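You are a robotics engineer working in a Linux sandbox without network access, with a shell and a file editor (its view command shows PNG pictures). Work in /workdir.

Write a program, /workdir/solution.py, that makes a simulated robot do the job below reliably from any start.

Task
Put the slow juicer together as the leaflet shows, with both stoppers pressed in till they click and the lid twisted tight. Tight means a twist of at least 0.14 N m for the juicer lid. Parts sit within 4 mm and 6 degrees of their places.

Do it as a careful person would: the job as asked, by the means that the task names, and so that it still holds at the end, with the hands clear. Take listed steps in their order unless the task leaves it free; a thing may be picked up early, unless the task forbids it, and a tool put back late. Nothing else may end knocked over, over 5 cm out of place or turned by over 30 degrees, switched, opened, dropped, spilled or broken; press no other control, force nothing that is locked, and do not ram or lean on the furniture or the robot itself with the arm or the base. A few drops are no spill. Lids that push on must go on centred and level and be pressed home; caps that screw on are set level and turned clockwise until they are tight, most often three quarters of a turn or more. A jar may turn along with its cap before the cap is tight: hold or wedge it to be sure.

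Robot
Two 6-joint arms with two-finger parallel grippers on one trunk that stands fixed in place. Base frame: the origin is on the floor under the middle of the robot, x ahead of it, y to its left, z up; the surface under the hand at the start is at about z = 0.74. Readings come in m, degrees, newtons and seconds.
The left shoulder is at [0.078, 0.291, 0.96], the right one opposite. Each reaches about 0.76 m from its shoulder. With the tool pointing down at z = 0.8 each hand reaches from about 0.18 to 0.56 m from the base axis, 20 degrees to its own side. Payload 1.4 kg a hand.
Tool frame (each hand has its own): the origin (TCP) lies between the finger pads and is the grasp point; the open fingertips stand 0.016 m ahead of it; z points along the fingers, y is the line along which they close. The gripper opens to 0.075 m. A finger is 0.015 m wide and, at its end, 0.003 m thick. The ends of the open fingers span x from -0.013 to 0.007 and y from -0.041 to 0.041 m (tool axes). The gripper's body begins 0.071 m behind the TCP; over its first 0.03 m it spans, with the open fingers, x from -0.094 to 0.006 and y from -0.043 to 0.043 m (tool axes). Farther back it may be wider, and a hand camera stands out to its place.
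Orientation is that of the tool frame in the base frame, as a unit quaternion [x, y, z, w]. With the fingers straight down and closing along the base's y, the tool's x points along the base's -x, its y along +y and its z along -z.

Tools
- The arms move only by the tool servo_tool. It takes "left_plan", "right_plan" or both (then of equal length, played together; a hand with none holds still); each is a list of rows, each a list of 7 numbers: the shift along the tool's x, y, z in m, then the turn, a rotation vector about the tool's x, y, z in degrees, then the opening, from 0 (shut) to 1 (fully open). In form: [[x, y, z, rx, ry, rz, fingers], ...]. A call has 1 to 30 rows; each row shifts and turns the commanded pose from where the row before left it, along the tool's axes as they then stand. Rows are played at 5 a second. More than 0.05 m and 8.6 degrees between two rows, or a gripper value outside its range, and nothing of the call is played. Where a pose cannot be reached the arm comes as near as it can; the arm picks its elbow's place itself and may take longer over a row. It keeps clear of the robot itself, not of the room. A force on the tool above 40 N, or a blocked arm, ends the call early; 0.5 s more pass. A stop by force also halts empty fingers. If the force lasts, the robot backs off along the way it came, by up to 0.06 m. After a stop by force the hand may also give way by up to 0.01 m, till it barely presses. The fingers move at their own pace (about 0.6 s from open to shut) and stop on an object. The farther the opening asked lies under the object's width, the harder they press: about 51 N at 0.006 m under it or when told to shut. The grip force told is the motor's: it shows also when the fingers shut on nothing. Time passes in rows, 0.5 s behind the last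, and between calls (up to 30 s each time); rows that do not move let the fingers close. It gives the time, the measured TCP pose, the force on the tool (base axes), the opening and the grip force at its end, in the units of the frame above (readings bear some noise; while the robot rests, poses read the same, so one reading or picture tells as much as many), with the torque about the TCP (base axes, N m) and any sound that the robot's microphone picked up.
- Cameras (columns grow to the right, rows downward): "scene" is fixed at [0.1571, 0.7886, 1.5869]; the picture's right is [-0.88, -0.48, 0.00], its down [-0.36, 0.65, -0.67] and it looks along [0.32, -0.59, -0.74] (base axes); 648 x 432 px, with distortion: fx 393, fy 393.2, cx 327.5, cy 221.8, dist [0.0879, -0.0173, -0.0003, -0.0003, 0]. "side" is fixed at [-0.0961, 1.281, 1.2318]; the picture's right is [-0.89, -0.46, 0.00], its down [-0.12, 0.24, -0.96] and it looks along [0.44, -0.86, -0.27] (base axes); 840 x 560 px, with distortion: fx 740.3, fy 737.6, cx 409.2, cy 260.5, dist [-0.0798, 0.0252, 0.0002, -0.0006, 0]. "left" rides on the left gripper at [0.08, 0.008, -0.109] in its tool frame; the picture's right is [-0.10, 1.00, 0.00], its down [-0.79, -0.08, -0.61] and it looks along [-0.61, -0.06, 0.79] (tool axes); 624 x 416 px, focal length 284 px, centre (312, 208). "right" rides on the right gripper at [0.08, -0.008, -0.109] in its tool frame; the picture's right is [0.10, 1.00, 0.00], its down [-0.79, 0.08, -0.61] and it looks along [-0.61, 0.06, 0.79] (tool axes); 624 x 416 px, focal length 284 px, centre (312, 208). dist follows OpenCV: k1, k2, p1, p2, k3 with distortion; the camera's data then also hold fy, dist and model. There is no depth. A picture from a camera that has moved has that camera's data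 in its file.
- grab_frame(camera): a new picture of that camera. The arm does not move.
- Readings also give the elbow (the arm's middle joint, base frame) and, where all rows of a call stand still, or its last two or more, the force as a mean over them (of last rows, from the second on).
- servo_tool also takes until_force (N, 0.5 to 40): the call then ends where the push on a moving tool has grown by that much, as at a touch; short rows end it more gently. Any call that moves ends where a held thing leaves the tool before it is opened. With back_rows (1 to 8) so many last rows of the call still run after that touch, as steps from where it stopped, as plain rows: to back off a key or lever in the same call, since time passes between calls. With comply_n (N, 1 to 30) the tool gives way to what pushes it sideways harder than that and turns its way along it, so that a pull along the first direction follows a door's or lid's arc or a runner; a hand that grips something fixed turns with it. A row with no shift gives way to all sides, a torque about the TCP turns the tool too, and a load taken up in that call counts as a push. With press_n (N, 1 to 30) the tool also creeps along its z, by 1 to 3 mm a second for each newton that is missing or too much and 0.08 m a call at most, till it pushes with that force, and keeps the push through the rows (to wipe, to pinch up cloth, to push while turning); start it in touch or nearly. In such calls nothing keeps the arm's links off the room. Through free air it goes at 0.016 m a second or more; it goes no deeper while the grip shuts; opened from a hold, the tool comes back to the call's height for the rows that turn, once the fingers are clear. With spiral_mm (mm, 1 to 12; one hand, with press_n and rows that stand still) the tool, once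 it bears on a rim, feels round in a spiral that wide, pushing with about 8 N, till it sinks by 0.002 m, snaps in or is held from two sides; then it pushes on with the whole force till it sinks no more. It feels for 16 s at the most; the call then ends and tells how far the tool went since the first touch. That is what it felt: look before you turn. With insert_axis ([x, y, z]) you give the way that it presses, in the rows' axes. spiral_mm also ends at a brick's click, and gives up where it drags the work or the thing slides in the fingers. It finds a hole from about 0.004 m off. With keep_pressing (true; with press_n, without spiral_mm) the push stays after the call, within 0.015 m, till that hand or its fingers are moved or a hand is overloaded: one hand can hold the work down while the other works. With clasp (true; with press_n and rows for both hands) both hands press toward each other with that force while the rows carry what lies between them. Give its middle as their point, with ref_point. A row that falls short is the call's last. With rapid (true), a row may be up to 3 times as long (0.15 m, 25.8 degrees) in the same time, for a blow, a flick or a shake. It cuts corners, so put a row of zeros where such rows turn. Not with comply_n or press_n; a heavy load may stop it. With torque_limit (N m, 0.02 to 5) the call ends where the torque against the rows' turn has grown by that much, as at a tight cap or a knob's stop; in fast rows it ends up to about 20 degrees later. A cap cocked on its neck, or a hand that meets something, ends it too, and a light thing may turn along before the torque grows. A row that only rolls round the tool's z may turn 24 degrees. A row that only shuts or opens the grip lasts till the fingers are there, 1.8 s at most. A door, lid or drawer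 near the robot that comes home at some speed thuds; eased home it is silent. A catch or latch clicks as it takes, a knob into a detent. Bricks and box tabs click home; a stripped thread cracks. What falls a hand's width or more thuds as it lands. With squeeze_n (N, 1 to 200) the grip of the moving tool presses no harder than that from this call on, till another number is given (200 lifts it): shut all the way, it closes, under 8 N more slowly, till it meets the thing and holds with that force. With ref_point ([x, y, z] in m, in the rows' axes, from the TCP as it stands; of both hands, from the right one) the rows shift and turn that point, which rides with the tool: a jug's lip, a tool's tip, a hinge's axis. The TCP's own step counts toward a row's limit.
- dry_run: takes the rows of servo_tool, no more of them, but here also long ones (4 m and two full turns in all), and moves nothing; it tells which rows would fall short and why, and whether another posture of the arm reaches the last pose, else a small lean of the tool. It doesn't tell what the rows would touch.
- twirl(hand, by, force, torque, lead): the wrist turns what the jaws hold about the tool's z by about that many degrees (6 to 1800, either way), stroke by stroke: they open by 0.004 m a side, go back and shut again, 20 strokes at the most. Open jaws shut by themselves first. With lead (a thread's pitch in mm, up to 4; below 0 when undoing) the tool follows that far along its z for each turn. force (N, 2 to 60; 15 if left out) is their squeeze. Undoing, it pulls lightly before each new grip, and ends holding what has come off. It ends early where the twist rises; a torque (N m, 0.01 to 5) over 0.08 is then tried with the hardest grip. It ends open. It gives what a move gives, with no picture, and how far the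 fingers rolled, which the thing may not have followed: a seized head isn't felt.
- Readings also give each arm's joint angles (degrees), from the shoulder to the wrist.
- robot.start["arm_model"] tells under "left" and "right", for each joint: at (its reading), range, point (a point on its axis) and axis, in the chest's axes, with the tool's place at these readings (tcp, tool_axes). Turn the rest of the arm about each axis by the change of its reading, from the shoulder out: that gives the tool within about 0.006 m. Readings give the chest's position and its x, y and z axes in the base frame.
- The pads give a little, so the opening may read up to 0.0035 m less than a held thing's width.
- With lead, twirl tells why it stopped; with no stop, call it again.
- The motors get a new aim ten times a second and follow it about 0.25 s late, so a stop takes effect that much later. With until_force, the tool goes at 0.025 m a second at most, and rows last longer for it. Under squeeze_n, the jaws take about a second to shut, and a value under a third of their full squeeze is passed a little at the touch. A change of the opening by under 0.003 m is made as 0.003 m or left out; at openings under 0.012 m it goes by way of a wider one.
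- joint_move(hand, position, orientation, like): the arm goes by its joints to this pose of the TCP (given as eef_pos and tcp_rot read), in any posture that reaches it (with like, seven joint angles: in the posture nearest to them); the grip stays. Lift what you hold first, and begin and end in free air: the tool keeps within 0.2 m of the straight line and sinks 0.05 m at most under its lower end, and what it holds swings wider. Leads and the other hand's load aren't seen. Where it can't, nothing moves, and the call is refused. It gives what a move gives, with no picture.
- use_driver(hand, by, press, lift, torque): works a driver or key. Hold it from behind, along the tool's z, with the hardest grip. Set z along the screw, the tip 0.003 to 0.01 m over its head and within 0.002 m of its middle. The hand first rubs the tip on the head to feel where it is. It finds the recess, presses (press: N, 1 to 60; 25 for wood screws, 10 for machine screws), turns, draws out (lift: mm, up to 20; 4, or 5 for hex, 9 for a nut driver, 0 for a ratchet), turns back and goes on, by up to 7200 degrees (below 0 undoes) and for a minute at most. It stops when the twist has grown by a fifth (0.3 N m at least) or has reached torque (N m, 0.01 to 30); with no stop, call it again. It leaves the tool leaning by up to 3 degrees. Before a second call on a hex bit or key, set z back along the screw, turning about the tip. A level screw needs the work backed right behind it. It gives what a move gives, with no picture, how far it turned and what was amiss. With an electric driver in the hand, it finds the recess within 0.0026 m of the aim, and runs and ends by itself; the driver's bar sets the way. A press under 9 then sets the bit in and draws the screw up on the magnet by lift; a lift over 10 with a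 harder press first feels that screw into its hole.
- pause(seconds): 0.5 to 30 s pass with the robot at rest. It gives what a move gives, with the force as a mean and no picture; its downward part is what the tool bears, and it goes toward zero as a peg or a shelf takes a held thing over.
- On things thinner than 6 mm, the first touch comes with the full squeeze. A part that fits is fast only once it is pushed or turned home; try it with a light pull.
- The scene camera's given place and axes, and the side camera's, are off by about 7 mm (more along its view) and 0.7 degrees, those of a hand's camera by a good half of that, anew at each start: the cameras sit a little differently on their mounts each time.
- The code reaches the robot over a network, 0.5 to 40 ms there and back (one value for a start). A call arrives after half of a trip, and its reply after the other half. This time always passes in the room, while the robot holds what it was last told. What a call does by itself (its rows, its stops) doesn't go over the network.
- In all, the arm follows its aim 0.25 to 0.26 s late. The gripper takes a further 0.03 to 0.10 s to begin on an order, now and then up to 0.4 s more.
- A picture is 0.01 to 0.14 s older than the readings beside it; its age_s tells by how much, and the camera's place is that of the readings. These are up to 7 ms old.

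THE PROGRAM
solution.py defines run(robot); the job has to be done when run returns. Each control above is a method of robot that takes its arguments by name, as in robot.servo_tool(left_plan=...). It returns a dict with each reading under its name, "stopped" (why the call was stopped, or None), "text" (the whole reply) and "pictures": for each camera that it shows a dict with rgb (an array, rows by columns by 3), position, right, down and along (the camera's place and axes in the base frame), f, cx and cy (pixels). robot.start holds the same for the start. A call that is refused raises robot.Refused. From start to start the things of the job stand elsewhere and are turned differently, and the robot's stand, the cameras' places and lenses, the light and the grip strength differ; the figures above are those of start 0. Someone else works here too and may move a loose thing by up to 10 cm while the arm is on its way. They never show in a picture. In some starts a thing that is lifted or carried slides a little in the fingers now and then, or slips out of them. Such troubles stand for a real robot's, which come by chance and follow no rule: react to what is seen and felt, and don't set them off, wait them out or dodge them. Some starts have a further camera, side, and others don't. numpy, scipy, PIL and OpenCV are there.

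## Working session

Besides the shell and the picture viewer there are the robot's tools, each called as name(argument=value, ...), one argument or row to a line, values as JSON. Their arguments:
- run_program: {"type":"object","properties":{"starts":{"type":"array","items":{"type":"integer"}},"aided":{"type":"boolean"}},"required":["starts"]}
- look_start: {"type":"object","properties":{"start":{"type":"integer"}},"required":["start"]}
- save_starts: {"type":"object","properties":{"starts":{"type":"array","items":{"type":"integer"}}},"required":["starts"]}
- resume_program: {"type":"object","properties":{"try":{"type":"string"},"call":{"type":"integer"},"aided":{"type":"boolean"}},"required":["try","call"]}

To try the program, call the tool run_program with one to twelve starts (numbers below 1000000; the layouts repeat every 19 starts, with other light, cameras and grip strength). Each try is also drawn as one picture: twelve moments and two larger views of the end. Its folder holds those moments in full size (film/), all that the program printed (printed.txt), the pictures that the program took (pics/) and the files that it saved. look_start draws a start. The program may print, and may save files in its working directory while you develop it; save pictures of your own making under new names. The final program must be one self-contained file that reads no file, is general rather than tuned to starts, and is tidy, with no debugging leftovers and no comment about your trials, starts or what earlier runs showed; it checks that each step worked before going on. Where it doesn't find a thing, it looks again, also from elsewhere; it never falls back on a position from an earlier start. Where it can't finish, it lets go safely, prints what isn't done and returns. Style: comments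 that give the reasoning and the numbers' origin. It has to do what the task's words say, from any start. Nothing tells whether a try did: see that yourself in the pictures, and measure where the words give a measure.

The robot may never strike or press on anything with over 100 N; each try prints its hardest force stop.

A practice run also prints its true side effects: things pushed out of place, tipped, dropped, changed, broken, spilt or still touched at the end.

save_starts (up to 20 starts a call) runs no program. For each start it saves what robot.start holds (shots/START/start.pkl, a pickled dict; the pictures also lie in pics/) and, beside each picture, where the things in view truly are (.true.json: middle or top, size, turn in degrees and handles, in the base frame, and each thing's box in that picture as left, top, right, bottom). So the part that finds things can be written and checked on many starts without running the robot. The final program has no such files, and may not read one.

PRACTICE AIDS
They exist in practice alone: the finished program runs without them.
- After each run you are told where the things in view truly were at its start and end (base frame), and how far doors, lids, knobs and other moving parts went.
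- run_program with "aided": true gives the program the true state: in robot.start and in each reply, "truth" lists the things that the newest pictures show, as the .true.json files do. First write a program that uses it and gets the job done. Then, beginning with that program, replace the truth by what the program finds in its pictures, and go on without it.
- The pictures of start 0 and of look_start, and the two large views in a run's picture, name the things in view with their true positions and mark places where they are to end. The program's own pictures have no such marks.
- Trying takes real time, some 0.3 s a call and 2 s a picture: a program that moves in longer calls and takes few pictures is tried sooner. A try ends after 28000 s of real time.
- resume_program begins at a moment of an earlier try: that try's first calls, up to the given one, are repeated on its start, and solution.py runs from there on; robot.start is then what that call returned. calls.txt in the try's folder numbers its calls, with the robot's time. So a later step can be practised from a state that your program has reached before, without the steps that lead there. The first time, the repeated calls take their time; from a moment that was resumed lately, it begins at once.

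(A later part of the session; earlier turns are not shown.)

```bash
cd /workdir; cat src/c_arm.py src/d_vision.py
```

```text
# ---------------------------------------------------------------------------
# The arms: geometry, and the errors that lie between their readings and the truth.
# ---------------------------------------------------------------------------

# Lengths and joint ranges are those of robot.start["arm_model"], the ranges less about 3 degrees.
UPPER_ARM, FOREARM, FOREARM_SET, WRIST = 0.264, 0.245, 0.06, 0.074
TOOL = shift(0.0437, 0, 0.1664)
JOINT_LOW = np.array([-145, -85, 22, -86, 5, -115]) * DEG  # 22: the elbow is straight at 14 degrees
JOINT_HIGH = np.array([170, 115, 172, 86, 175, 115]) * DEG
STIFFNESS = np.array([400, 400, 350, 18, 20, 15])  # N m per radian, from leaning on the table
FULL_GAP = 0.075

# A finger in slices, in mm and tool axes, as measured in the hand's own picture:
# z, lowest x, highest x, and its thickness at those two.
FINGER = np.array([(16.5, -6, 5.5, 2.4, 2.4), (1.5, -19, 6, 3, 5.2), (-11, -31, 6, 3, 7.4), (-38, -57, 6, 4, 19),
                   (-46, -68, 7, 6, 22.5), (-56, -94, 7.7, 22.7, 22.7), (-66, -94, 7.7, 22.7, 22.7)]) * MM
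# Its outline in that picture (x, distance from the pad's face, z), for finding the camera's mount.
FINGER_OUTLINE = np.array([(-55.8, 3, -37.5), (-24.4, 0.5, -4.3), (-6.1, 0.1, 16.1), (5, 0.2, 16.7), (6, 2.4, 15.9),
                           (5.8, 5.2, 1.5), (6, 7.4, -11.3), (5.5, 22.1, -45.4), (7.7, 22.7, -54)]) * MM
CARRIAGE = np.array([(x, y, z) for x in (-94, 7) for y in (-52, 52) for z in (-101, -66)]) * MM


def finger_slices(gap, levels=FINGER[:, 0]):
    """Corners of the fingers' slices: (finger, slice, corner, xyz)."""
    x0, x1, t0, t1 = (np.interp(-levels, -FINGER[:, 0], column) for column in FINGER.T[1:])
    one = np.array([(x0, 0 * t0, levels), (x1, 0 * t1, levels), (x1, t1, levels), (x0, t0, levels)])
    one = one.transpose(2, 0, 1) + [0, gap / 2, 0]
    return np.array([one, one * [1, -1, 1]])


@lru_cache
def hand_balls(gap):
    """The hand as balls (x, y, z, radius) in tool axes; dense and small at the fingertips."""
    balls = []
    for finger in finger_slices(gap, np.array([16.5, 12, 7, 1.5, -5, -12, -20, -29, -38, -47, -56, -65]) * MM):
        for corners in finger:
            spacing = 0.007 + 0.14 * (FINGER[0, 0] - corners[0, 2])
            for a, b in zip(corners, np.roll(corners, -1, 0)):
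                n = int(np.ceil(norm(b - a) / spacing))
                balls += [(*(a + (b - a) * i / n), 0) for i in range(n)]
    balls += [(x, y, -0.083, 0.018) for x in (-0.08, -0.056, -0.032, -0.008) for y in np.linspace(-0.036, 0.036, 4)]
    balls += [(-0.0437, 0, z, 0.031) for z in (-0.11, -0.135, -0.16, -0.18)]  # the gripper's motor
    balls += [(x, 0, -0.128, 0.009) for x in np.arange(-0.005, 0.075, 0.012)]  # the camera's boom
    return np.array(balls + [(0.089, 0, -0.121, 0.021)])  # the camera


# Balls on the links: link number, place in that link's axes, radius.
LINK_BALLS = np.array([(0, 0, 0, -0.06, 0.045), (1, 0, 0, 0, 0.05), (2, 0, 0, 0, 0.05), (3, 0, 0, 0, 0.04)]
                      + [(1, 0, 0, z, 0.038) for z in (0.055, 0.105, 0.16, 0.21)]
                      + [(2, -FOREARM_SET, 0, z, 0.036) for z in (0.03, 0.075, 0.12, 0.16, 0.2)]
                      + [(3, -0.047, 0, WRIST, 0.037), (3, -0.03, 0, 0.03, 0.03)])


class Arm:
    """One arm. Its share of the world's state vector holds the errors of its readings."""
    # Joint offsets, pose of the foot, sag per N m, camera mount, and what is left at any one posture.
    OFFSET, FOOT, SAG, MOUNT, LOCAL = slice(0, 6), slice(6, 12), slice(12, 18), slice(18, 24), slice(24, 30)
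    # Their means and spreads, from comparing readings with pictures of known things.
    MEAN = np.r_[np.zeros(10), -0.7 * DEG, 0, np.array([0, 0.03, 0.07, 0.3, 0.5, 0]) * DEG, np.zeros(12)]
    SPREAD = np.r_[np.array([0.6, 0.7, 0.8, 2.2, 1.5, 3.2]) * DEG, spread(7, 7, 0.5, 0.3),
                   np.array([0.01, 0.04, 0.08, 0.2, 0.3, 0.01]) * DEG, spread(3, 5, 0.3, 0.3),
                   spread(0.6, 0.6, 0.2, 0.2)]

    def __init__(self, world, name):
        self.world, self.name = world, name
        self.side = 1 if name == "left" else -1
        self.shoulder = np.array([0.06, 0.3 * self.side, 0.96])
        self.state = world.enlarge(self.MEAN, self.SPREAD)
        right = unit(np.array([-0.097 * self.side, 0.995, 0]))
        along = unit(np.array([-0.608, -0.0592 * self.side, 0.7915]))
        self.mount = frame(np.c_[right, np.cross(along, right), along], (0.08, 0.0075 * self.side, -0.109))
        self.read(world.robot.start)
        self.aim, self.opening = self.reading, FULL_GAP
        self.q_seen = self.q
        self.load = None

    def read(self, reply):
        axes = Rotation.from_quat(reply[self.name + "_tcp_rot"]).as_matrix()
        self.reading = frame(axes, reply[self.name + "_eef_pos"])
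        self.q = self.solve(self.reading)
        self.gap = reply[self.name + "_finger_gap"]
        self.force = np.array(reply[self.name + "_wrist_force"])

    def links(self, q):
        """Frames of the six links and the tool, by the arm's drawing."""
        q, side = np.moveaxis(q, -1, 0), self.side
        frames = [shift(*self.shoulder) @ turn(Z, -side * q[0])]
        for link in (shift(0.02) @ turn(Y, q[1]), shift(z=UPPER_ARM) @ turn(Y, q[2]),
                     shift(-FOREARM_SET, 0, FOREARM) @ turn(Y, q[3]),
                     shift(z=WRIST) @ turn(X, side * (np.pi / 2 - q[4])), turn(Z, -side * q[5]), TOOL):
            frames.append(frames[-1] @ link)
        return frames

    def solve(self, tool):
        """Joint angles for a tool pose, elbow up. Out of reach, the elbow comes out straight."""
        wrist = tool @ inv(TOOL)
        x, y, z = np.moveaxis(wrist[..., :3, 3] - self.shoulder, -1, 0)
        bearing = np.arctan2(y, x)
        axes = turn(Z, -bearing) @ wrist
        pitch = wrap(np.arctan2(axes[..., 0, 2], axes[..., 2, 2]) - 0.75 * np.pi) + 0.75 * np.pi
        out, up = np.hypot(x, y) - 0.02 - WRIST * np.sin(pitch), z - WRIST * np.cos(pitch)
        forearm = np.hypot(FOREARM, FOREARM_SET)
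        bend = np.arccos(np.clip((out ** 2 + up ** 2 - UPPER_ARM ** 2 - forearm ** 2) / (2 * UPPER_ARM * forearm), -1, 1))
        lift = np.arctan2(out, up) - np.arctan2(forearm * np.sin(bend), UPPER_ARM + forearm * np.cos(bend))
        elbow = bend + np.arctan2(FOREARM_SET, FOREARM)
        return np.stack([-self.side * bearing, lift, elbow, pitch - lift - elbow,
                         np.pi / 2 + self.side * np.arcsin(np.clip(axes[..., 1, 2], -1, 1)),
                         -self.side * np.arctan2(axes[..., 1, 0], axes[..., 1, 1])], -1)

    def joint_error(self, q, errors):
        """The joints' offsets, and their sag under the links' weight (kg and places fitted to pictures)."""
        frames, torque = self.links(q), np.zeros(np.shape(q))
        for link, mass, place in ((1, 1.4, (0, 0, 0.13)), (2, 0.98, (-0.05, 0, 0.12)),
                                  (3, 0.47, (0, 0, 0.06)), (5, 1.0, (0.01, 0, 0.07))):
            for joint in range(1, min(link, 4) + 1):
                axis = frames[joint][..., :3, Y] if joint < 4 else -self.side * frames[joint][..., :3, X]
                lever = apply(frames[link], place) - frames[joint][..., :3, 3]
                torque[..., joint] += 9.81 * mass * np.cross(lever, axis)[..., Z]
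        return errors[..., self.OFFSET] + errors[..., self.SAG] * torque

    def foot(self, errors):
        return shift(*self.shoulder) @ nudge(errors[..., self.FOOT]) @ shift(*-self.shoulder)

    def true_links(self, q, state=None):
        errors = (self.world.state if state is None else state)[..., self.state]
        frames = self.foot(errors) @ np.array(self.links(q + self.joint_error(q, errors)))
        frames[-1] = frames[-1] @ nudge(errors[..., self.LOCAL])
        return frames

    def pose(self, state=None):
        """Where the tool truly is."""
        return self.true_links(self.q, state)[-1]

    def joints_for(self, tool):
        """The joint readings at which the tool truly has this pose, and their room to the limits."""
        errors = self.world.state[self.state]
        q = self.solve(inv(self.foot(errors)) @ tool @ inv(nudge(errors[self.LOCAL])))
        q = q - self.joint_error(q, errors)
        return q, np.minimum(q - JOINT_LOW, JOINT_HIGH - q).min(-1)

    def link_balls(self, frames):
        places = [apply(frames[int(ball[0])], ball[1:4]) for ball in LINK_BALLS]
        return np.stack(places, -2), LINK_BALLS[:, 4]

    def balls(self):
        """The whole arm, coarsely, where it stands."""
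        frames, hand = self.true_links(self.q), hand_balls(round(self.gap, 3))
        hand = np.vstack([hand[hand[:, 3] > 0], [(-0.03, 0, -0.04, 0.055), (0, 0, 0, 0.012 + self.gap / 2)]])
        places, radii = self.link_balls(frames)
        return np.vstack([places, apply(frames[-1], hand[:, :3])]), np.r_[radii, hand[:, 3]]


# ---------------------------------------------------------------------------
# Pictures, and fitting a shape's edges to them.
# ---------------------------------------------------------------------------

class View:
    """A picture without distortion, in opponent colours, with the robot masked out."""

    def __init__(self, picture):
        rgb, self.f = picture["rgb"], picture["f"]
        if "dist" in picture:
            lens, ideal = (np.array([[self.f, 0, picture["cx"]], [0, fy, picture["cy"]], [0, 0, 1]])
                           for fy in (picture["fy"], self.f))
            rgb = cv2.undistort(rgb, lens, np.array(picture["dist"]), None, ideal)
        self.centre = np.array([picture["cx"], picture["cy"]]) - 0.5  # pixel centres are whole numbers here
        self.given = frame(np.c_[picture["right"], picture["down"], picture["along"]], picture["position"])
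        # Table, walls and floor are grey and fill the brighter half: they set white balance and exposure.
        sample = rgb[::4, ::4].reshape(-1, 3).astype(float)
        grey = np.median(sample[sample.sum(1) > np.percentile(sample.sum(1), 45)], 0)
        self.colour = cv2.transform((rgb * (0.55 / grey)).astype(np.float32), OPPONENT)
        self.covered = (rgb.max(2) == 0).astype(np.uint8) if "dist" in picture else np.zeros(rgb.shape[:2], np.uint8)
        self.own_hand = np.zeros_like(self.covered)
        self.to_tool = np.eye(4)
        self.slopes = {}

    def pixels(self, points):
        return points[..., :2] / np.maximum(points[..., 2:], 1e-3) * self.f + self.centre

    def at(self, image, pixels, outside=0):
        grid = pixels.astype(np.float32).reshape(len(pixels), -1, 2)
        values = cv2.remap(image, grid, None, cv2.INTER_LINEAR, borderValue=outside)
        return values.reshape(pixels.shape[:-1] + image.shape[2:])

    def cover_balls(self, places, radii):
        for place, radius in zip(places, radii):
            if place[2] > 1.5 * radius:
                size = radius * self.f * norm(place) / place[2] ** 2 + 3
                cv2.circle(self.covered, tuple(self.pixels(place).astype(int).tolist()), int(size), 1, -1)

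    def cover_hand(self, mount, gap):
        """Draws the camera's own hand. All of it lies at x below 8 mm in tool axes."""
        self.to_tool = mount
        pieces = [finger[i:i + 2].reshape(-1, 3) for finger in finger_slices(gap) for i in range(len(FINGER) - 1)]
        for corners in pieces + [CARRIAGE]:
            hull = cv2.convexHull(np.round(self.pixels(apply(inv(mount), corners))).astype(np.int32))
            cv2.fillConvexPoly(self.own_hand, hull, 1)
        self.near_hand = cv2.dilate(self.own_hand, np.ones((9, 9), np.uint8))

    def shows(self, points):
        """Whether points in camera axes are in the picture and not behind the robot."""
        pixels = self.pixels(points)
        inside = np.all((pixels > 3) & (pixels < np.array(self.covered.shape[::-1]) - 4), -1) & (points[:, 2] > 0.03)
        u, v = np.round(pixels[inside]).astype(int).T
        hidden = self.covered[v, u] > 0
        if self.own_hand.any():
            hidden |= (self.near_hand[v, u] > 0) & (apply(self.to_tool, points[inside])[:, X] < 8 * MM)
        inside[inside] = ~hidden
        return inside

    def slope(self, blur):
        """The picture's gradient to the right and downward."""
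        if blur not in self.slopes:
            smooth = cv2.GaussianBlur(self.colour, (0, 0), blur)
            self.slopes[blur] = [cv2.Sobel(smooth, -1, i, 1 - i, scale=blur / 8) for i in (1, 0)]
        return self.slopes[blur]


def cast_scene(scene, rays):
    """Like Shape.cast, for (shape, pose in camera axes) pairs; the last column tells which was hit."""
    hits = np.tile([np.inf, GREY, 0, -1, -1], (len(rays), 1))
    for k, (shape, pose) in enumerate(scene):
        middle, radius = shape.ball()
        middle = apply(pose, middle)
        i = np.flatnonzero(middle @ middle - (rays @ middle) ** 2 < radius ** 2)
        if len(i):
            own = shape.cast(inv(pose)[:3, 3], rays[i] @ pose[:3, :3])
            nearer = own[:, 0] < hits[i, 0]
            hits[i[nearer], :4], hits[i[nearer], 4] = own[nearer], k
    return hits


class Edges:
    """Points on a thing's edges, with the direction and the colour step that the picture should show."""

    def __init__(self, view, pose, points, tangents, steps, weights):
        self.view, self.pose, self.points, self.steps, self.weights = view, pose, points, steps, weights
        seen = apply(pose, points)
        self.pixels = view.pixels(seen)
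        along = unit(view.pixels(apply(pose, points + 1e-4 * tangents)) - self.pixels)
        self.normals = np.c_[-along[:, 1], along[:, 0]]
        # How far each point moves across its edge, in pixels, for a step of the thing in its own axes.
        rate = np.c_[self.normals, -(self.normals * seen[:, :2]).sum(1) / seen[:, 2]] * view.f / seen[:, 2:]
        rate = rate @ pose[:3, :3]
        self.rates = np.c_[rate, np.cross(points, rate)]
        size = norm(steps, axis=1)
        self.clear = size == 0  # an edge of clear plastic may be lighter or darker than what is behind it
        self.needed = np.clip(0.25 * size, 0.02, 0.08)

    @classmethod
    def of_shape(cls, view, shape, pose, others, spacing=4):
        eye = inv(pose)[:3, 3]
        points, tangents, paints = shape.outline(eye, spacing * max(norm(eye - shape.ball()[0]), 0.1) / view.f)
        keep = view.shows(apply(pose, points))
        points, tangents, clear = points[keep], tangents[keep], paints[keep] == CLEAR
        seen = apply(pose, points)
        depth = norm(seen, axis=1)
        across = np.cross(seen / depth[:, None], tangents @ pose[:3, :3].T)
        # A ray just to each side of a point tells whether it is in sight, and which paints meet there.
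        offset = unit(across) * (0.8 * depth / view.f)[:, None]
        a, b = np.split(cast_scene([(shape, pose)] + others, unit(np.vstack([seen + offset, seen - offset]))), 2)
        near, far = np.minimum(a[:, 0], b[:, 0]), np.maximum(a[:, 0], b[:, 0])
        own = np.where(a[:, 0] < b[:, 0], a[:, 4], b[:, 4]) == 0
        divides = np.any(a[:, 3:] != b[:, 3:], 1) | (far > near + 4 * MM)
        keep = np.where(clear, near > depth - 3 * MM, own & divides & (abs(near - depth) < 15 * MM))
        keep &= (far > depth - 3 * MM) & (norm(across, axis=1) > 0.3)
        keep &= (near > depth - 5 * MM) | (abs(tangents[:, Z]) > 0.1)
        if len(points):
            before_hand = view.at(view.own_hand, view.pixels(seen)) > 0
            for hit in a, b:
                hit[before_hand & (hit[:, 0] > depth + 0.03), 1:3] = BLACK, 0
        # The light comes from above. Where colours differ, brightness counts for less, as it varies more.
        lit = [PAINT[hit[:, 1].astype(int)] * np.where(hit[:, 1] == GREY, 1, 0.8 + 0.3 * hit[:, 2])[:, None]
               for hit in (a, b)]
        steps = lit[0] - lit[1]
        steps[:, 0] *= np.where(norm(steps[:, 1:], axis=1) > 0.1, 0.4, 1)
        steps[clear] = 0
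        keep &= clear | (norm(steps, axis=1) > 0.02)
        weights = np.where(clear | (a[:, 1] == b[:, 1]), 0.3, 1)
        return cls(view, pose, points[keep], tangents[keep], steps[keep], weights[keep])

    @classmethod
    def of_fingers(cls, view, pose, gap):
        shares = (np.arange(5)[:, None, None] + 0.5) / 5
        tangents = np.diff(FINGER_OUTLINE, axis=0)
        points = (FINGER_OUTLINE[:-1] + shares * tangents + [0, gap / 2, 0]).reshape(-1, 3)
        tangents = np.tile(unit(tangents), (5, 1))
        points, tangents = np.vstack([points, points * [1, -1, 1]]), np.vstack([tangents, tangents * [-1, 1, -1]])
        return cls(view, pose, points, tangents, np.tile([-0.3, 0, 0], (len(points), 1)), np.ones(len(points)))

    def agreement(self, change):
        """How much a colour change, of shape (points, any, 3), is like the expected step."""
        return np.where(self.clear[:, None], norm(change, axis=2), np.einsum("ntc,nc->nt", change, unit(self.steps)))

    def scores(self, poses, blur):
        """How well the edges fall on the picture's at each of these poses."""
        pixels = self.view.pixels(apply(poses, self.points)).swapaxes(0, 1)
        right, down = (self.view.at(slope, pixels) for slope in self.view.slope(blur))
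        change = right * self.normals[:, 0, None, None] + down * self.normals[:, 1, None, None]
        strength = self.agreement(change) / (0.7 * self.needed[:, None])
        return self.weights @ (strength / (1 + abs(strength))) / self.weights.sum()

    def probe(self, reach):
        """Finds the picture's edges along each normal: their offsets, and strengths from 0 to 1."""
        t = np.arange(-reach - 1.5, reach + 1.6, 0.5)
        line = self.pixels[:, None] + self.normals[:, None] * t[:, None]
        along = self.normals[:, None, ::-1] * [-1, 1]
        profile = sum(self.view.at(self.view.colour, line + k * along) for k in (-1.3, 0, 1.3)) / 3
        change = profile[:, 4:] - profile[:, :-4]
        step = self.agreement((change[:, :-2] + 2 * change[:, 1:-1] + change[:, 2:]) / 4) / self.needed[:, None]
        a, b, c = step[:, :-2], step[:, 1:-1], step[:, 2:]
        peak = (b > a) & (b >= c) & (b > 0.3)
        self.offsets = t[4:-4] + 0.25 * (a - c) / np.where(peak, a - 2 * b + c, -1)
        self.strengths = np.where(peak, b * b / (1 + b * b), 0)

    def match(self, step, sigma):
        """For the thing moved by a step: the offset of the likeliest edge at each point, and its credit."""
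        credit = self.strengths * np.exp(-0.5 * ((self.offsets - (self.rates @ step)[:, None]) / sigma) ** 2)
        best = np.arange(len(credit)), credit.argmax(1)
        return self.offsets[best], credit[best]


class Fit:
    """A thing's pose in camera axes, fitted to one picture, starting from a pose with a covariance."""
    FEWEST = 12  # edge points

    def __init__(self, edges_at, pose, covariance):
        self.pose, self.quality, self.support = pose, 0.0, 0.0
        edges = edges_at(pose, 6)
        self.in_sight = len(edges.points) >= self.FEWEST
        if not self.in_sight:
            return
        self.search(edges, covariance)
        prior = inv(covariance)
        for sigma in 2.5, 1.5, 1.0:
            edges = edges_at(self.pose, 4)
            if len(edges.points) < self.FEWEST:
                return
            edges.probe(int(2 * sigma) + 1)
            back, step = step_between(self.pose, pose), np.zeros(6)
            for _ in range(3):
                offsets, credit = edges.match(step, sigma)
                # Neighbouring points err alike, so each counts as good to about 1.5 pixels only.
                weighted = edges.rates.T * credit * edges.weights / 2
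                information, pull = weighted @ edges.rates, weighted @ offsets
                step = np.linalg.solve(information + prior, pull + prior @ back)
            self.pose = self.pose @ nudge(step)
        self.edges, self.credit = edges, edges.match(step, 1.0)[1]
        self.support = edges.weights.sum()
        self.quality = self.credit @ edges.weights / self.support
        # What the picture alone says, as a step from the fitted pose, with the shapes' own errors added.
        self.noise = inv(information + np.diag(spread(100, 100, 60, 60) ** -2))
        self.step = self.noise @ (pull - information @ step)
        sight = 0.004 * (inv(self.pose)[:3, 3])
        self.noise += np.diag(spread(0.3, 0.3, 0.4, 0.4) ** 2)
        self.noise[:3, :3] += np.outer(sight, sight)

    def search(self, edges, covariance):
        """Where the edges may be several pixels off, tries random poses and closes in on the best."""
        random, origin, best = np.random.default_rng(0), self.pose, np.zeros(6)
        root = np.linalg.cholesky(covariance)
        doubt, scale = np.sqrt(np.mean(np.sum((edges.rates @ root) ** 2, 1))), 1.0
        while doubt * scale > 1.5:
            steps = best + scale * random.normal(size=(800 if scale == 1 else 300, 6)) @ root.T
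            steps[0] = best
            scores = edges.scores(origin @ nudge(steps), 4 if doubt * scale > 12 else 2 if doubt * scale > 4 else 1.3)
            best = steps[np.argmax(scores - 0.004 * np.sum((steps @ inv(root).T) ** 2, 1))]
            scale *= 0.55
        self.pose = origin @ nudge(best)
```

```bash
cd /workdir; cat src/e_world.py src/f_hand.py
```

```text
# ---------------------------------------------------------------------------
# What is known: one Kalman filter over the errors of arms and cameras and the poses of all parts.
# ---------------------------------------------------------------------------

STANDING = spread(1, 0.15, 0.15, 1)  # doubt about a part that stands on the table


class Part:
    """A thing whose pose is reckoned from the table, from the hand that holds it, or from the base."""

    def __init__(self, world, name):
        self.world, self.name = world, name
        self.shape = SHAPES["stopper" if "stopper" in name else name]
        self.state = world.enlarge(np.zeros(6), STANDING)
        self.known, self.parent, self.rest, self.play = False, None, np.eye(4), STANDING
        self.misses = 0
        self.step = STEPS.get(name)

    def pose(self, state=None):
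        own = self.rest @ nudge((self.world.state if state is None else state)[..., self.state])
        return own if self.parent is None else self.parent.pose(state) @ own

    def put(self, pose, doubt, parent=None, play=None):
        """Starts afresh from this pose. Play is how far the part may have shifted between two looks."""
        self.known, self.parent, self.misses = True, parent, 0
        self.rest = pose if parent is None else inv(parent.pose()) @ pose
        self.play = doubt if play is None else play
        self.world.forget(self.state, 0, doubt)
        self.world.state[self.state] = 0


class World:
    GOOD = 0.33  # share of a shape's edges that a picture has to confirm

    def __init__(self, robot):
        self.robot, self.state, self.covariance = robot, np.zeros(0), np.zeros((0, 0))
        self.arms = [Hand(self, "left"), Hand(self, "right")]
        self.room_cameras = {name: self.enlarge(np.zeros(6), spread(7, 12, 0.7, 0.7))
                             for name in ("scene", "side") if name in robot.start["pictures"]}
        self.parts = {name: Part(self, name) for name in ["base", *STEPS]}
        self.base = self.parts["base"]
        self.fixtures = [(SHAPES["stand"], shift(z=TABLE))]

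    def enlarge(self, mean, doubt):
        start = len(self.state)
        self.state = np.r_[self.state, mean]
        self.covariance = np.pad(self.covariance, (0, len(mean)))
        self.covariance[start:, start:] = np.diag(doubt ** 2)
        return np.arange(start, len(self.state))

    def forget(self, indices, keep, doubt):
        """Scales what is known about these states and adds new doubt."""
        self.covariance[indices] *= keep
        self.covariance[:, indices] *= keep
        self.covariance[indices, indices] += doubt ** 2

    def follow(self, arm, q):
        """An arm's local error fades as its joints move; 10 degrees is a guess at how fast."""
        keep, local = np.exp(-norm(q - arm.q_seen) / (10 * DEG)), arm.state[Arm.LOCAL]
        self.state[local] *= keep
        self.forget(local, keep, Arm.SPREAD[Arm.LOCAL] * np.sqrt(1 - keep ** 2))
        arm.q_seen = q

    def known_parts(self):
        return [part for part in self.parts.values() if part.known]

    def view(self, camera, picture=None):
        view = View(picture or self.robot.grab_frame(camera=camera)["pictures"][camera])
        view.name, view.arm = camera, next((arm for arm in self.arms if arm.name == camera), None)
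        if view.arm:
            view.q, view.gap = view.arm.q, view.arm.gap
            view.cover_hand(view.arm.mount @ nudge(self.state[view.arm.state[Arm.MOUNT]]), view.gap)
        for arm in self.arms:
            places, radii = arm.balls()
            count = len(LINK_BALLS) if arm is view.arm else len(radii)
            view.cover_balls(apply(inv(self.camera(view)), places[:count]), radii[:count])
        return view

    def camera(self, view, state=None):
        state = self.state if state is None else state
        if view.arm is None:
            return view.given @ nudge(state[..., self.room_cameras[view.name]])
        return view.arm.true_links(view.q, state)[-1] @ view.arm.mount @ nudge(state[..., view.arm.state[Arm.MOUNT]])

    def linearise(self, pose_for):
        """A pose that depends on the state, and its step per change of the state."""
        poses = pose_for(self.state + 1e-6 * np.eye(len(self.state) + 1, len(self.state), -1))
        return poses[0], step_between(poses[0], poses[1:]).T / 1e-6

    def absorb(self, pose_for, fit, gate=np.inf):
        """Kalman update with a fitted pose, twice over as the first errors are large. False if it jars."""
        before = self.state
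        for _ in range(2):
            pose, rates = self.linearise(pose_for)
            surprise = step_between(pose, fit.pose) + fit.step + rates @ (self.state - before)
            weight = inv(rates @ self.covariance @ rates.T + fit.noise)
            fit.jar = surprise @ weight @ surprise
            if fit.jar > gate:
                self.state = before
                return False
            gain = self.covariance @ rates.T @ weight
            self.state = before + gain @ surprise
        self.covariance -= gain @ rates @ self.covariance
        self.covariance = (self.covariance + self.covariance.T) / 2
        return True

    def scene(self, view, without=None):
        to_camera = inv(self.camera(view))
        things = self.fixtures + [(part.shape, part.pose()) for part in self.known_parts() if part is not without]
        return [(shape, to_camera @ pose) for shape, pose in things]

    def fit_fingers(self, view):
        def pose_for(state):
            return inv(view.arm.mount @ nudge(state[..., view.arm.state[Arm.MOUNT]]))

        pose, rates = self.linearise(pose_for)
        fit = Fit(lambda at, _: Edges.of_fingers(view, at, view.gap), pose, rates @ self.covariance @ rates.T)
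        if fit.quality > self.GOOD:
            self.absorb(pose_for, fit, 30)
        return fit

    def fit_part(self, view, part, loose):
        """Looks for a part near where it is thought to be; a loose one may have shifted by its play."""
        def pose_for(state):
            return inv(self.camera(view, state)) @ part.pose(state)

        others = self.scene(view, part)
        pose, rates = self.linearise(pose_for)
        doubt = rates @ self.covariance @ rates.T + np.diag((spread(0.3, 0.3, 0.3, 0.3) + loose * part.play) ** 2)
        fit = Fit(lambda at, spacing: Edges.of_shape(view, part.shape, at, others, spacing), pose, doubt)
        fit.good = fit.quality > self.GOOD
        if fit.good and not self.absorb(pose_for, fit, 25):
            fit.good = loose
            if loose:
                self.forget(part.state, 1, part.play)
                fit.good = self.absorb(pose_for, fit, 40)
        if fit.in_sight:
            part.misses = 0 if fit.good else part.misses + 1
        return fit

    def study(self, view, loose=()):
        """Updates everything from one picture. The landmarks go first, the largest of them ahead."""
        if view.arm:
            self.follow(view.arm, view.q)
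        to_camera, fits = inv(self.camera(view)), {}

        def size(part):
            middle, radius = part.shape.ball()
            middle = apply(to_camera @ part.pose(), middle)
            off_axis = np.arccos(unit(middle)[Z]) - np.arcsin(min(radius / norm(middle), 1))
            return radius / norm(middle) * (off_axis < 50 * DEG) * (0.3 if part.name in FAINT else 1)

        for part in sorted(self.known_parts(), key=lambda part: (part in loose, -size(part))):
            if part in loose or size(part) > 0.02:
                fits[part] = self.fit_part(view, part, part in loose)
        return fits


FAINT = ("juice cup", "bowl")

# ---------------------------------------------------------------------------
# Moving an arm without touching anything.
# ---------------------------------------------------------------------------

def eased(length):
    """Shares of a way that is so many full rows long; it starts and ends gently, or the soft joints swing."""
    count = int(length) + 3
    speed = np.minimum(np.minimum(np.arange(count), np.arange(count)[::-1]) + 0.7, 2.5)
    return np.cumsum(speed) / speed.sum()


class Hand(Arm):
    TRAVEL_ROOM = 15 * MM  # kept on the way: the tool sags by a centimetre while it moves

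    @property
    def other(self):
        return next(arm for arm in self.world.arms if arm is not self)

    def clearance(self, q, gap, skip=(), load=None, extra=()):
        """For each row of joint readings, the least distance to anything, up to 3 cm.

        The load is a shape with its pose in tool axes; extra are more shapes with their poses."""
        frames, hand = self.true_links(q), hand_balls(round(gap, 3))
        if load:
            rim = apply(load[1], load[0].skin)
            hand = np.vstack([hand, np.c_[rim, np.zeros(len(rim))]])
        links, link_radii = self.link_balls(frames)
        outer = LINK_BALLS[:, 0] >= 2
        places = np.concatenate([apply(frames[-1], hand[:, :3]), links[:, outer]], 1)
        radii = np.r_[hand[:, 3], link_radii[outer]]
        # The fingertips have to go down to the table for flat parts, so they get 3 mm of credit there.
        least = np.minimum((places[..., Z] - radii - TABLE + 3 * MM * (radii == 0)).min(1), 0.03)
        low, high = (places - radii[:, None]).min(1) - 0.03, (places + radii[:, None]).max(1) + 0.03
        things = [(part.shape, part.pose()) for part in self.world.known_parts()
                  if part is not self.load and part not in skip]
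        for shape, pose in things + self.world.fixtures + list(extra):
            corners = apply(pose, shape.corners)
            start, end = corners.min(0), corners.max(0)
            near = np.flatnonzero(np.all((low < end) & (high > start), 1))
            reach = radii[:, None] + 0.03
            i, j = np.nonzero(np.all((places[near] + reach > start) & (places[near] - reach < end), 2))
            np.minimum.at(least, near[i], shape.distance(apply(inv(pose), places[near[i], j])) - radii[j])
        # The other arm and this arm's own first links, against the larger balls and a tenth of the small ones.
        coarse = (radii > 0) | (np.arange(len(radii)) % 10 == 0)
        there, sizes = self.other.balls()
        gaps = cdist(places[:, coarse].reshape(-1, 3), there) - sizes - 0.02
        least = np.minimum(least, (gaps.min(1).reshape(len(q), -1) - radii[coarse]).min(1))
        coarse[len(hand):] = False
        coarse &= np.r_[abs(hand[:, X] + TOOL[0, 3]) > 0.04, np.zeros(outer.sum(), bool)]
        inner = LINK_BALLS[:, 0] <= 2
        gaps = norm(places[:, coarse, None] - links[:, None, inner], axis=3) - link_radii[inner]
        return np.minimum(least, (gaps.min(2) - radii[coarse]).min(1))

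    def carried(self):
        return self.load and (self.load.shape, inv(self.pose()) @ self.load.pose())

    def length(self, a, b):
        """About how far the hand goes between two postures; the factors are the joints' levers in m."""
        return norm((a - b) * [0.55, 0.55, 0.45, 0.25, 0.2, 0.16], axis=-1)

    def route(self, goal):
        """Postures to go through to the goal: the shortest free way among some raised and random ones."""
        random, ends, load = np.random.default_rng(0), np.array([self.q, goal]), self.carried()
        gap, tools = max(self.gap, self.opening), self.true_links(ends)[-1]
        room = np.minimum(self.TRAVEL_ROOM, self.clearance(ends, gap, load=load) - 1.5 * MM)
        nodes, banned = ends, []
        for count in 0, 40, 160:
            if count:
                vias = between(*tools, random.choice([0, 0, 0.25, 0.5, 0.75, 1, 1], count))
                vias[:, :3, 3] += random.normal([0, 0, 0.08], [0.04, 0.04, 0.06], (count, 3)) * random.uniform(0.4, 2, (count, 1))
                vias[:, :2, 3] += (self.shoulder[:2] - vias[:, :2, 3]) * random.uniform(0, 0.25, (count, 1))
                q = np.clip(self.joints_for(vias)[0], JOINT_LOW, JOINT_HIGH)
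                nodes = np.vstack([nodes, q[self.clearance(q, gap, load=load) > self.TRAVEL_ROOM]])
            cost = self.length(nodes[:, None], nodes) + 0.05
            free = set()
            for _ in range(150):
                for i, j in banned:
                    cost[i, j] = cost[j, i] = 0
                total, previous = dijkstra(cost, indices=1, return_predecessors=True)
                if np.isinf(total[0]):
                    break
                way = [0]
                while way[-1] != 1:
                    way.append(previous[way[-1]])
                for i, j in zip(way, way[1:]):
                    if (i, j) not in free:
                        q = np.linspace(nodes[i], nodes[j], int(cost[i, j] / 0.012) + 1)
                        # Near an end that is itself close to something, the room asked for grows gradually.
                        needed = np.minimum((room + 0.15 * self.length(q[:, None], ends)).min(1), self.TRAVEL_ROOM)
                        if np.any(self.clearance(q, gap, load=load) < needed):
                            banned.append((i, j))
                            break
                        free.add((i, j))
                else:
                    return nodes[way[1:]]
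        raise Trouble(f"the {self.name} hand finds no free way")

    def play(self, aims, **options):
        """Sends the rows that lead through these poses, given as the readings show them."""
        aims = np.array([self.aim, *aims])
        steps = step_between(aims[:-1], aims[1:]) / [1, 1, 1, DEG, DEG, DEG]
        rows = [[*step, self.opening / FULL_GAP] for step in steps.tolist()]
        self.aim = aims[-1]
        for part in np.array_split(rows, -(-len(rows) // 30)):
            reply = self.world.robot.servo_tool(**{self.name + "_plan": part.tolist()}, **options)
            for arm in self.world.arms:
                arm.read(reply)
            self.reply = reply
            if reply["stopped"] or any("out of reach" in key for key in reply):
                self.aim = self.reading
                if "row's line" in str(reply["stopped"]):  # after a touch the aim stays on the way that was asked
                    way = np.vstack([between(a, b, np.linspace(0, 1, 20)) for a, b in zip(aims, aims[1:])])
                    self.aim = way[norm(way[:, :3, 3] - self.reading[:3, 3], axis=1).argmin()]
                return False
        return True

    def travel(self, goal):
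        """Goes by a free way to these joint readings."""
        q, aims = self.q, []
        for via in self.route(goal):
            # A row may be 0.05 m and 8.6 degrees long; a load is carried at three quarters of that pace.
            tools = self.links(np.linspace(q, via, 21))[-1]
            steps = 20 * step_between(tools[:-1], tools[1:]) / np.repeat([0.046, 8 * DEG], 3)
            length = norm(steps.reshape(-1, 3), axis=1).max() / (0.75 if self.load else 1)
            aims += list(self.links(q + np.outer(np.r_[eased(length), 1], via - q))[-1])
            q = via
        if not self.play(aims):
            raise Trouble(f"the {self.name} hand was stopped on its way: {self.reply['stopped']}")

    def aim_for(self, tool, push=(0, 0, 0)):
        """The aim at which the tool has this true pose while its fingertips push with that force."""
        q, room = self.joints_for(tool)
        if np.min(room) < -2 * DEG:
            raise Trouble(f"the {self.name} hand can't reach that far")
        tips = apply(self.links(q + 1e-6 * np.eye(7, 6, -1))[-1], PAD)
        return self.links(q + (tips[1:] - tips[0]) / 1e-6 @ push / STIFFNESS)[-1]

    def slide(self, tool, pace=20 * MM, push=(0, 0, 0), **options):
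        """Goes straight to a true tool pose. False if something stopped it."""
        goal = self.aim_for(tool, push)
        step = step_between(self.aim, goal)
        length = max(norm(step[:3]) / pace, norm(step[3:]) / (5 * DEG))
        return self.play(between(self.aim, goal, eased(length)), **options)

    def settle(self, tool, up=1.5 * MM):
        """The joints stick a millimetre or two short of their aim: moves the aim on by what is missing."""
        goal = self.aim_for(tool)
        for _ in range(4):
            missing = goal[:3, 3] - self.reading[:3, 3]
            if norm(missing[:2]) < 0.6 * MM and abs(missing[Z]) < up or norm(missing) > 12 * MM:
                return
            self.play([shift(*0.7 * missing) @ self.aim])

    def fingers(self, opening, **options):
        self.opening = opening
        self.play([self.aim], **options)

    def look(self, *loose):
        return self.world.study(self.world.view(self.name), loose)
```

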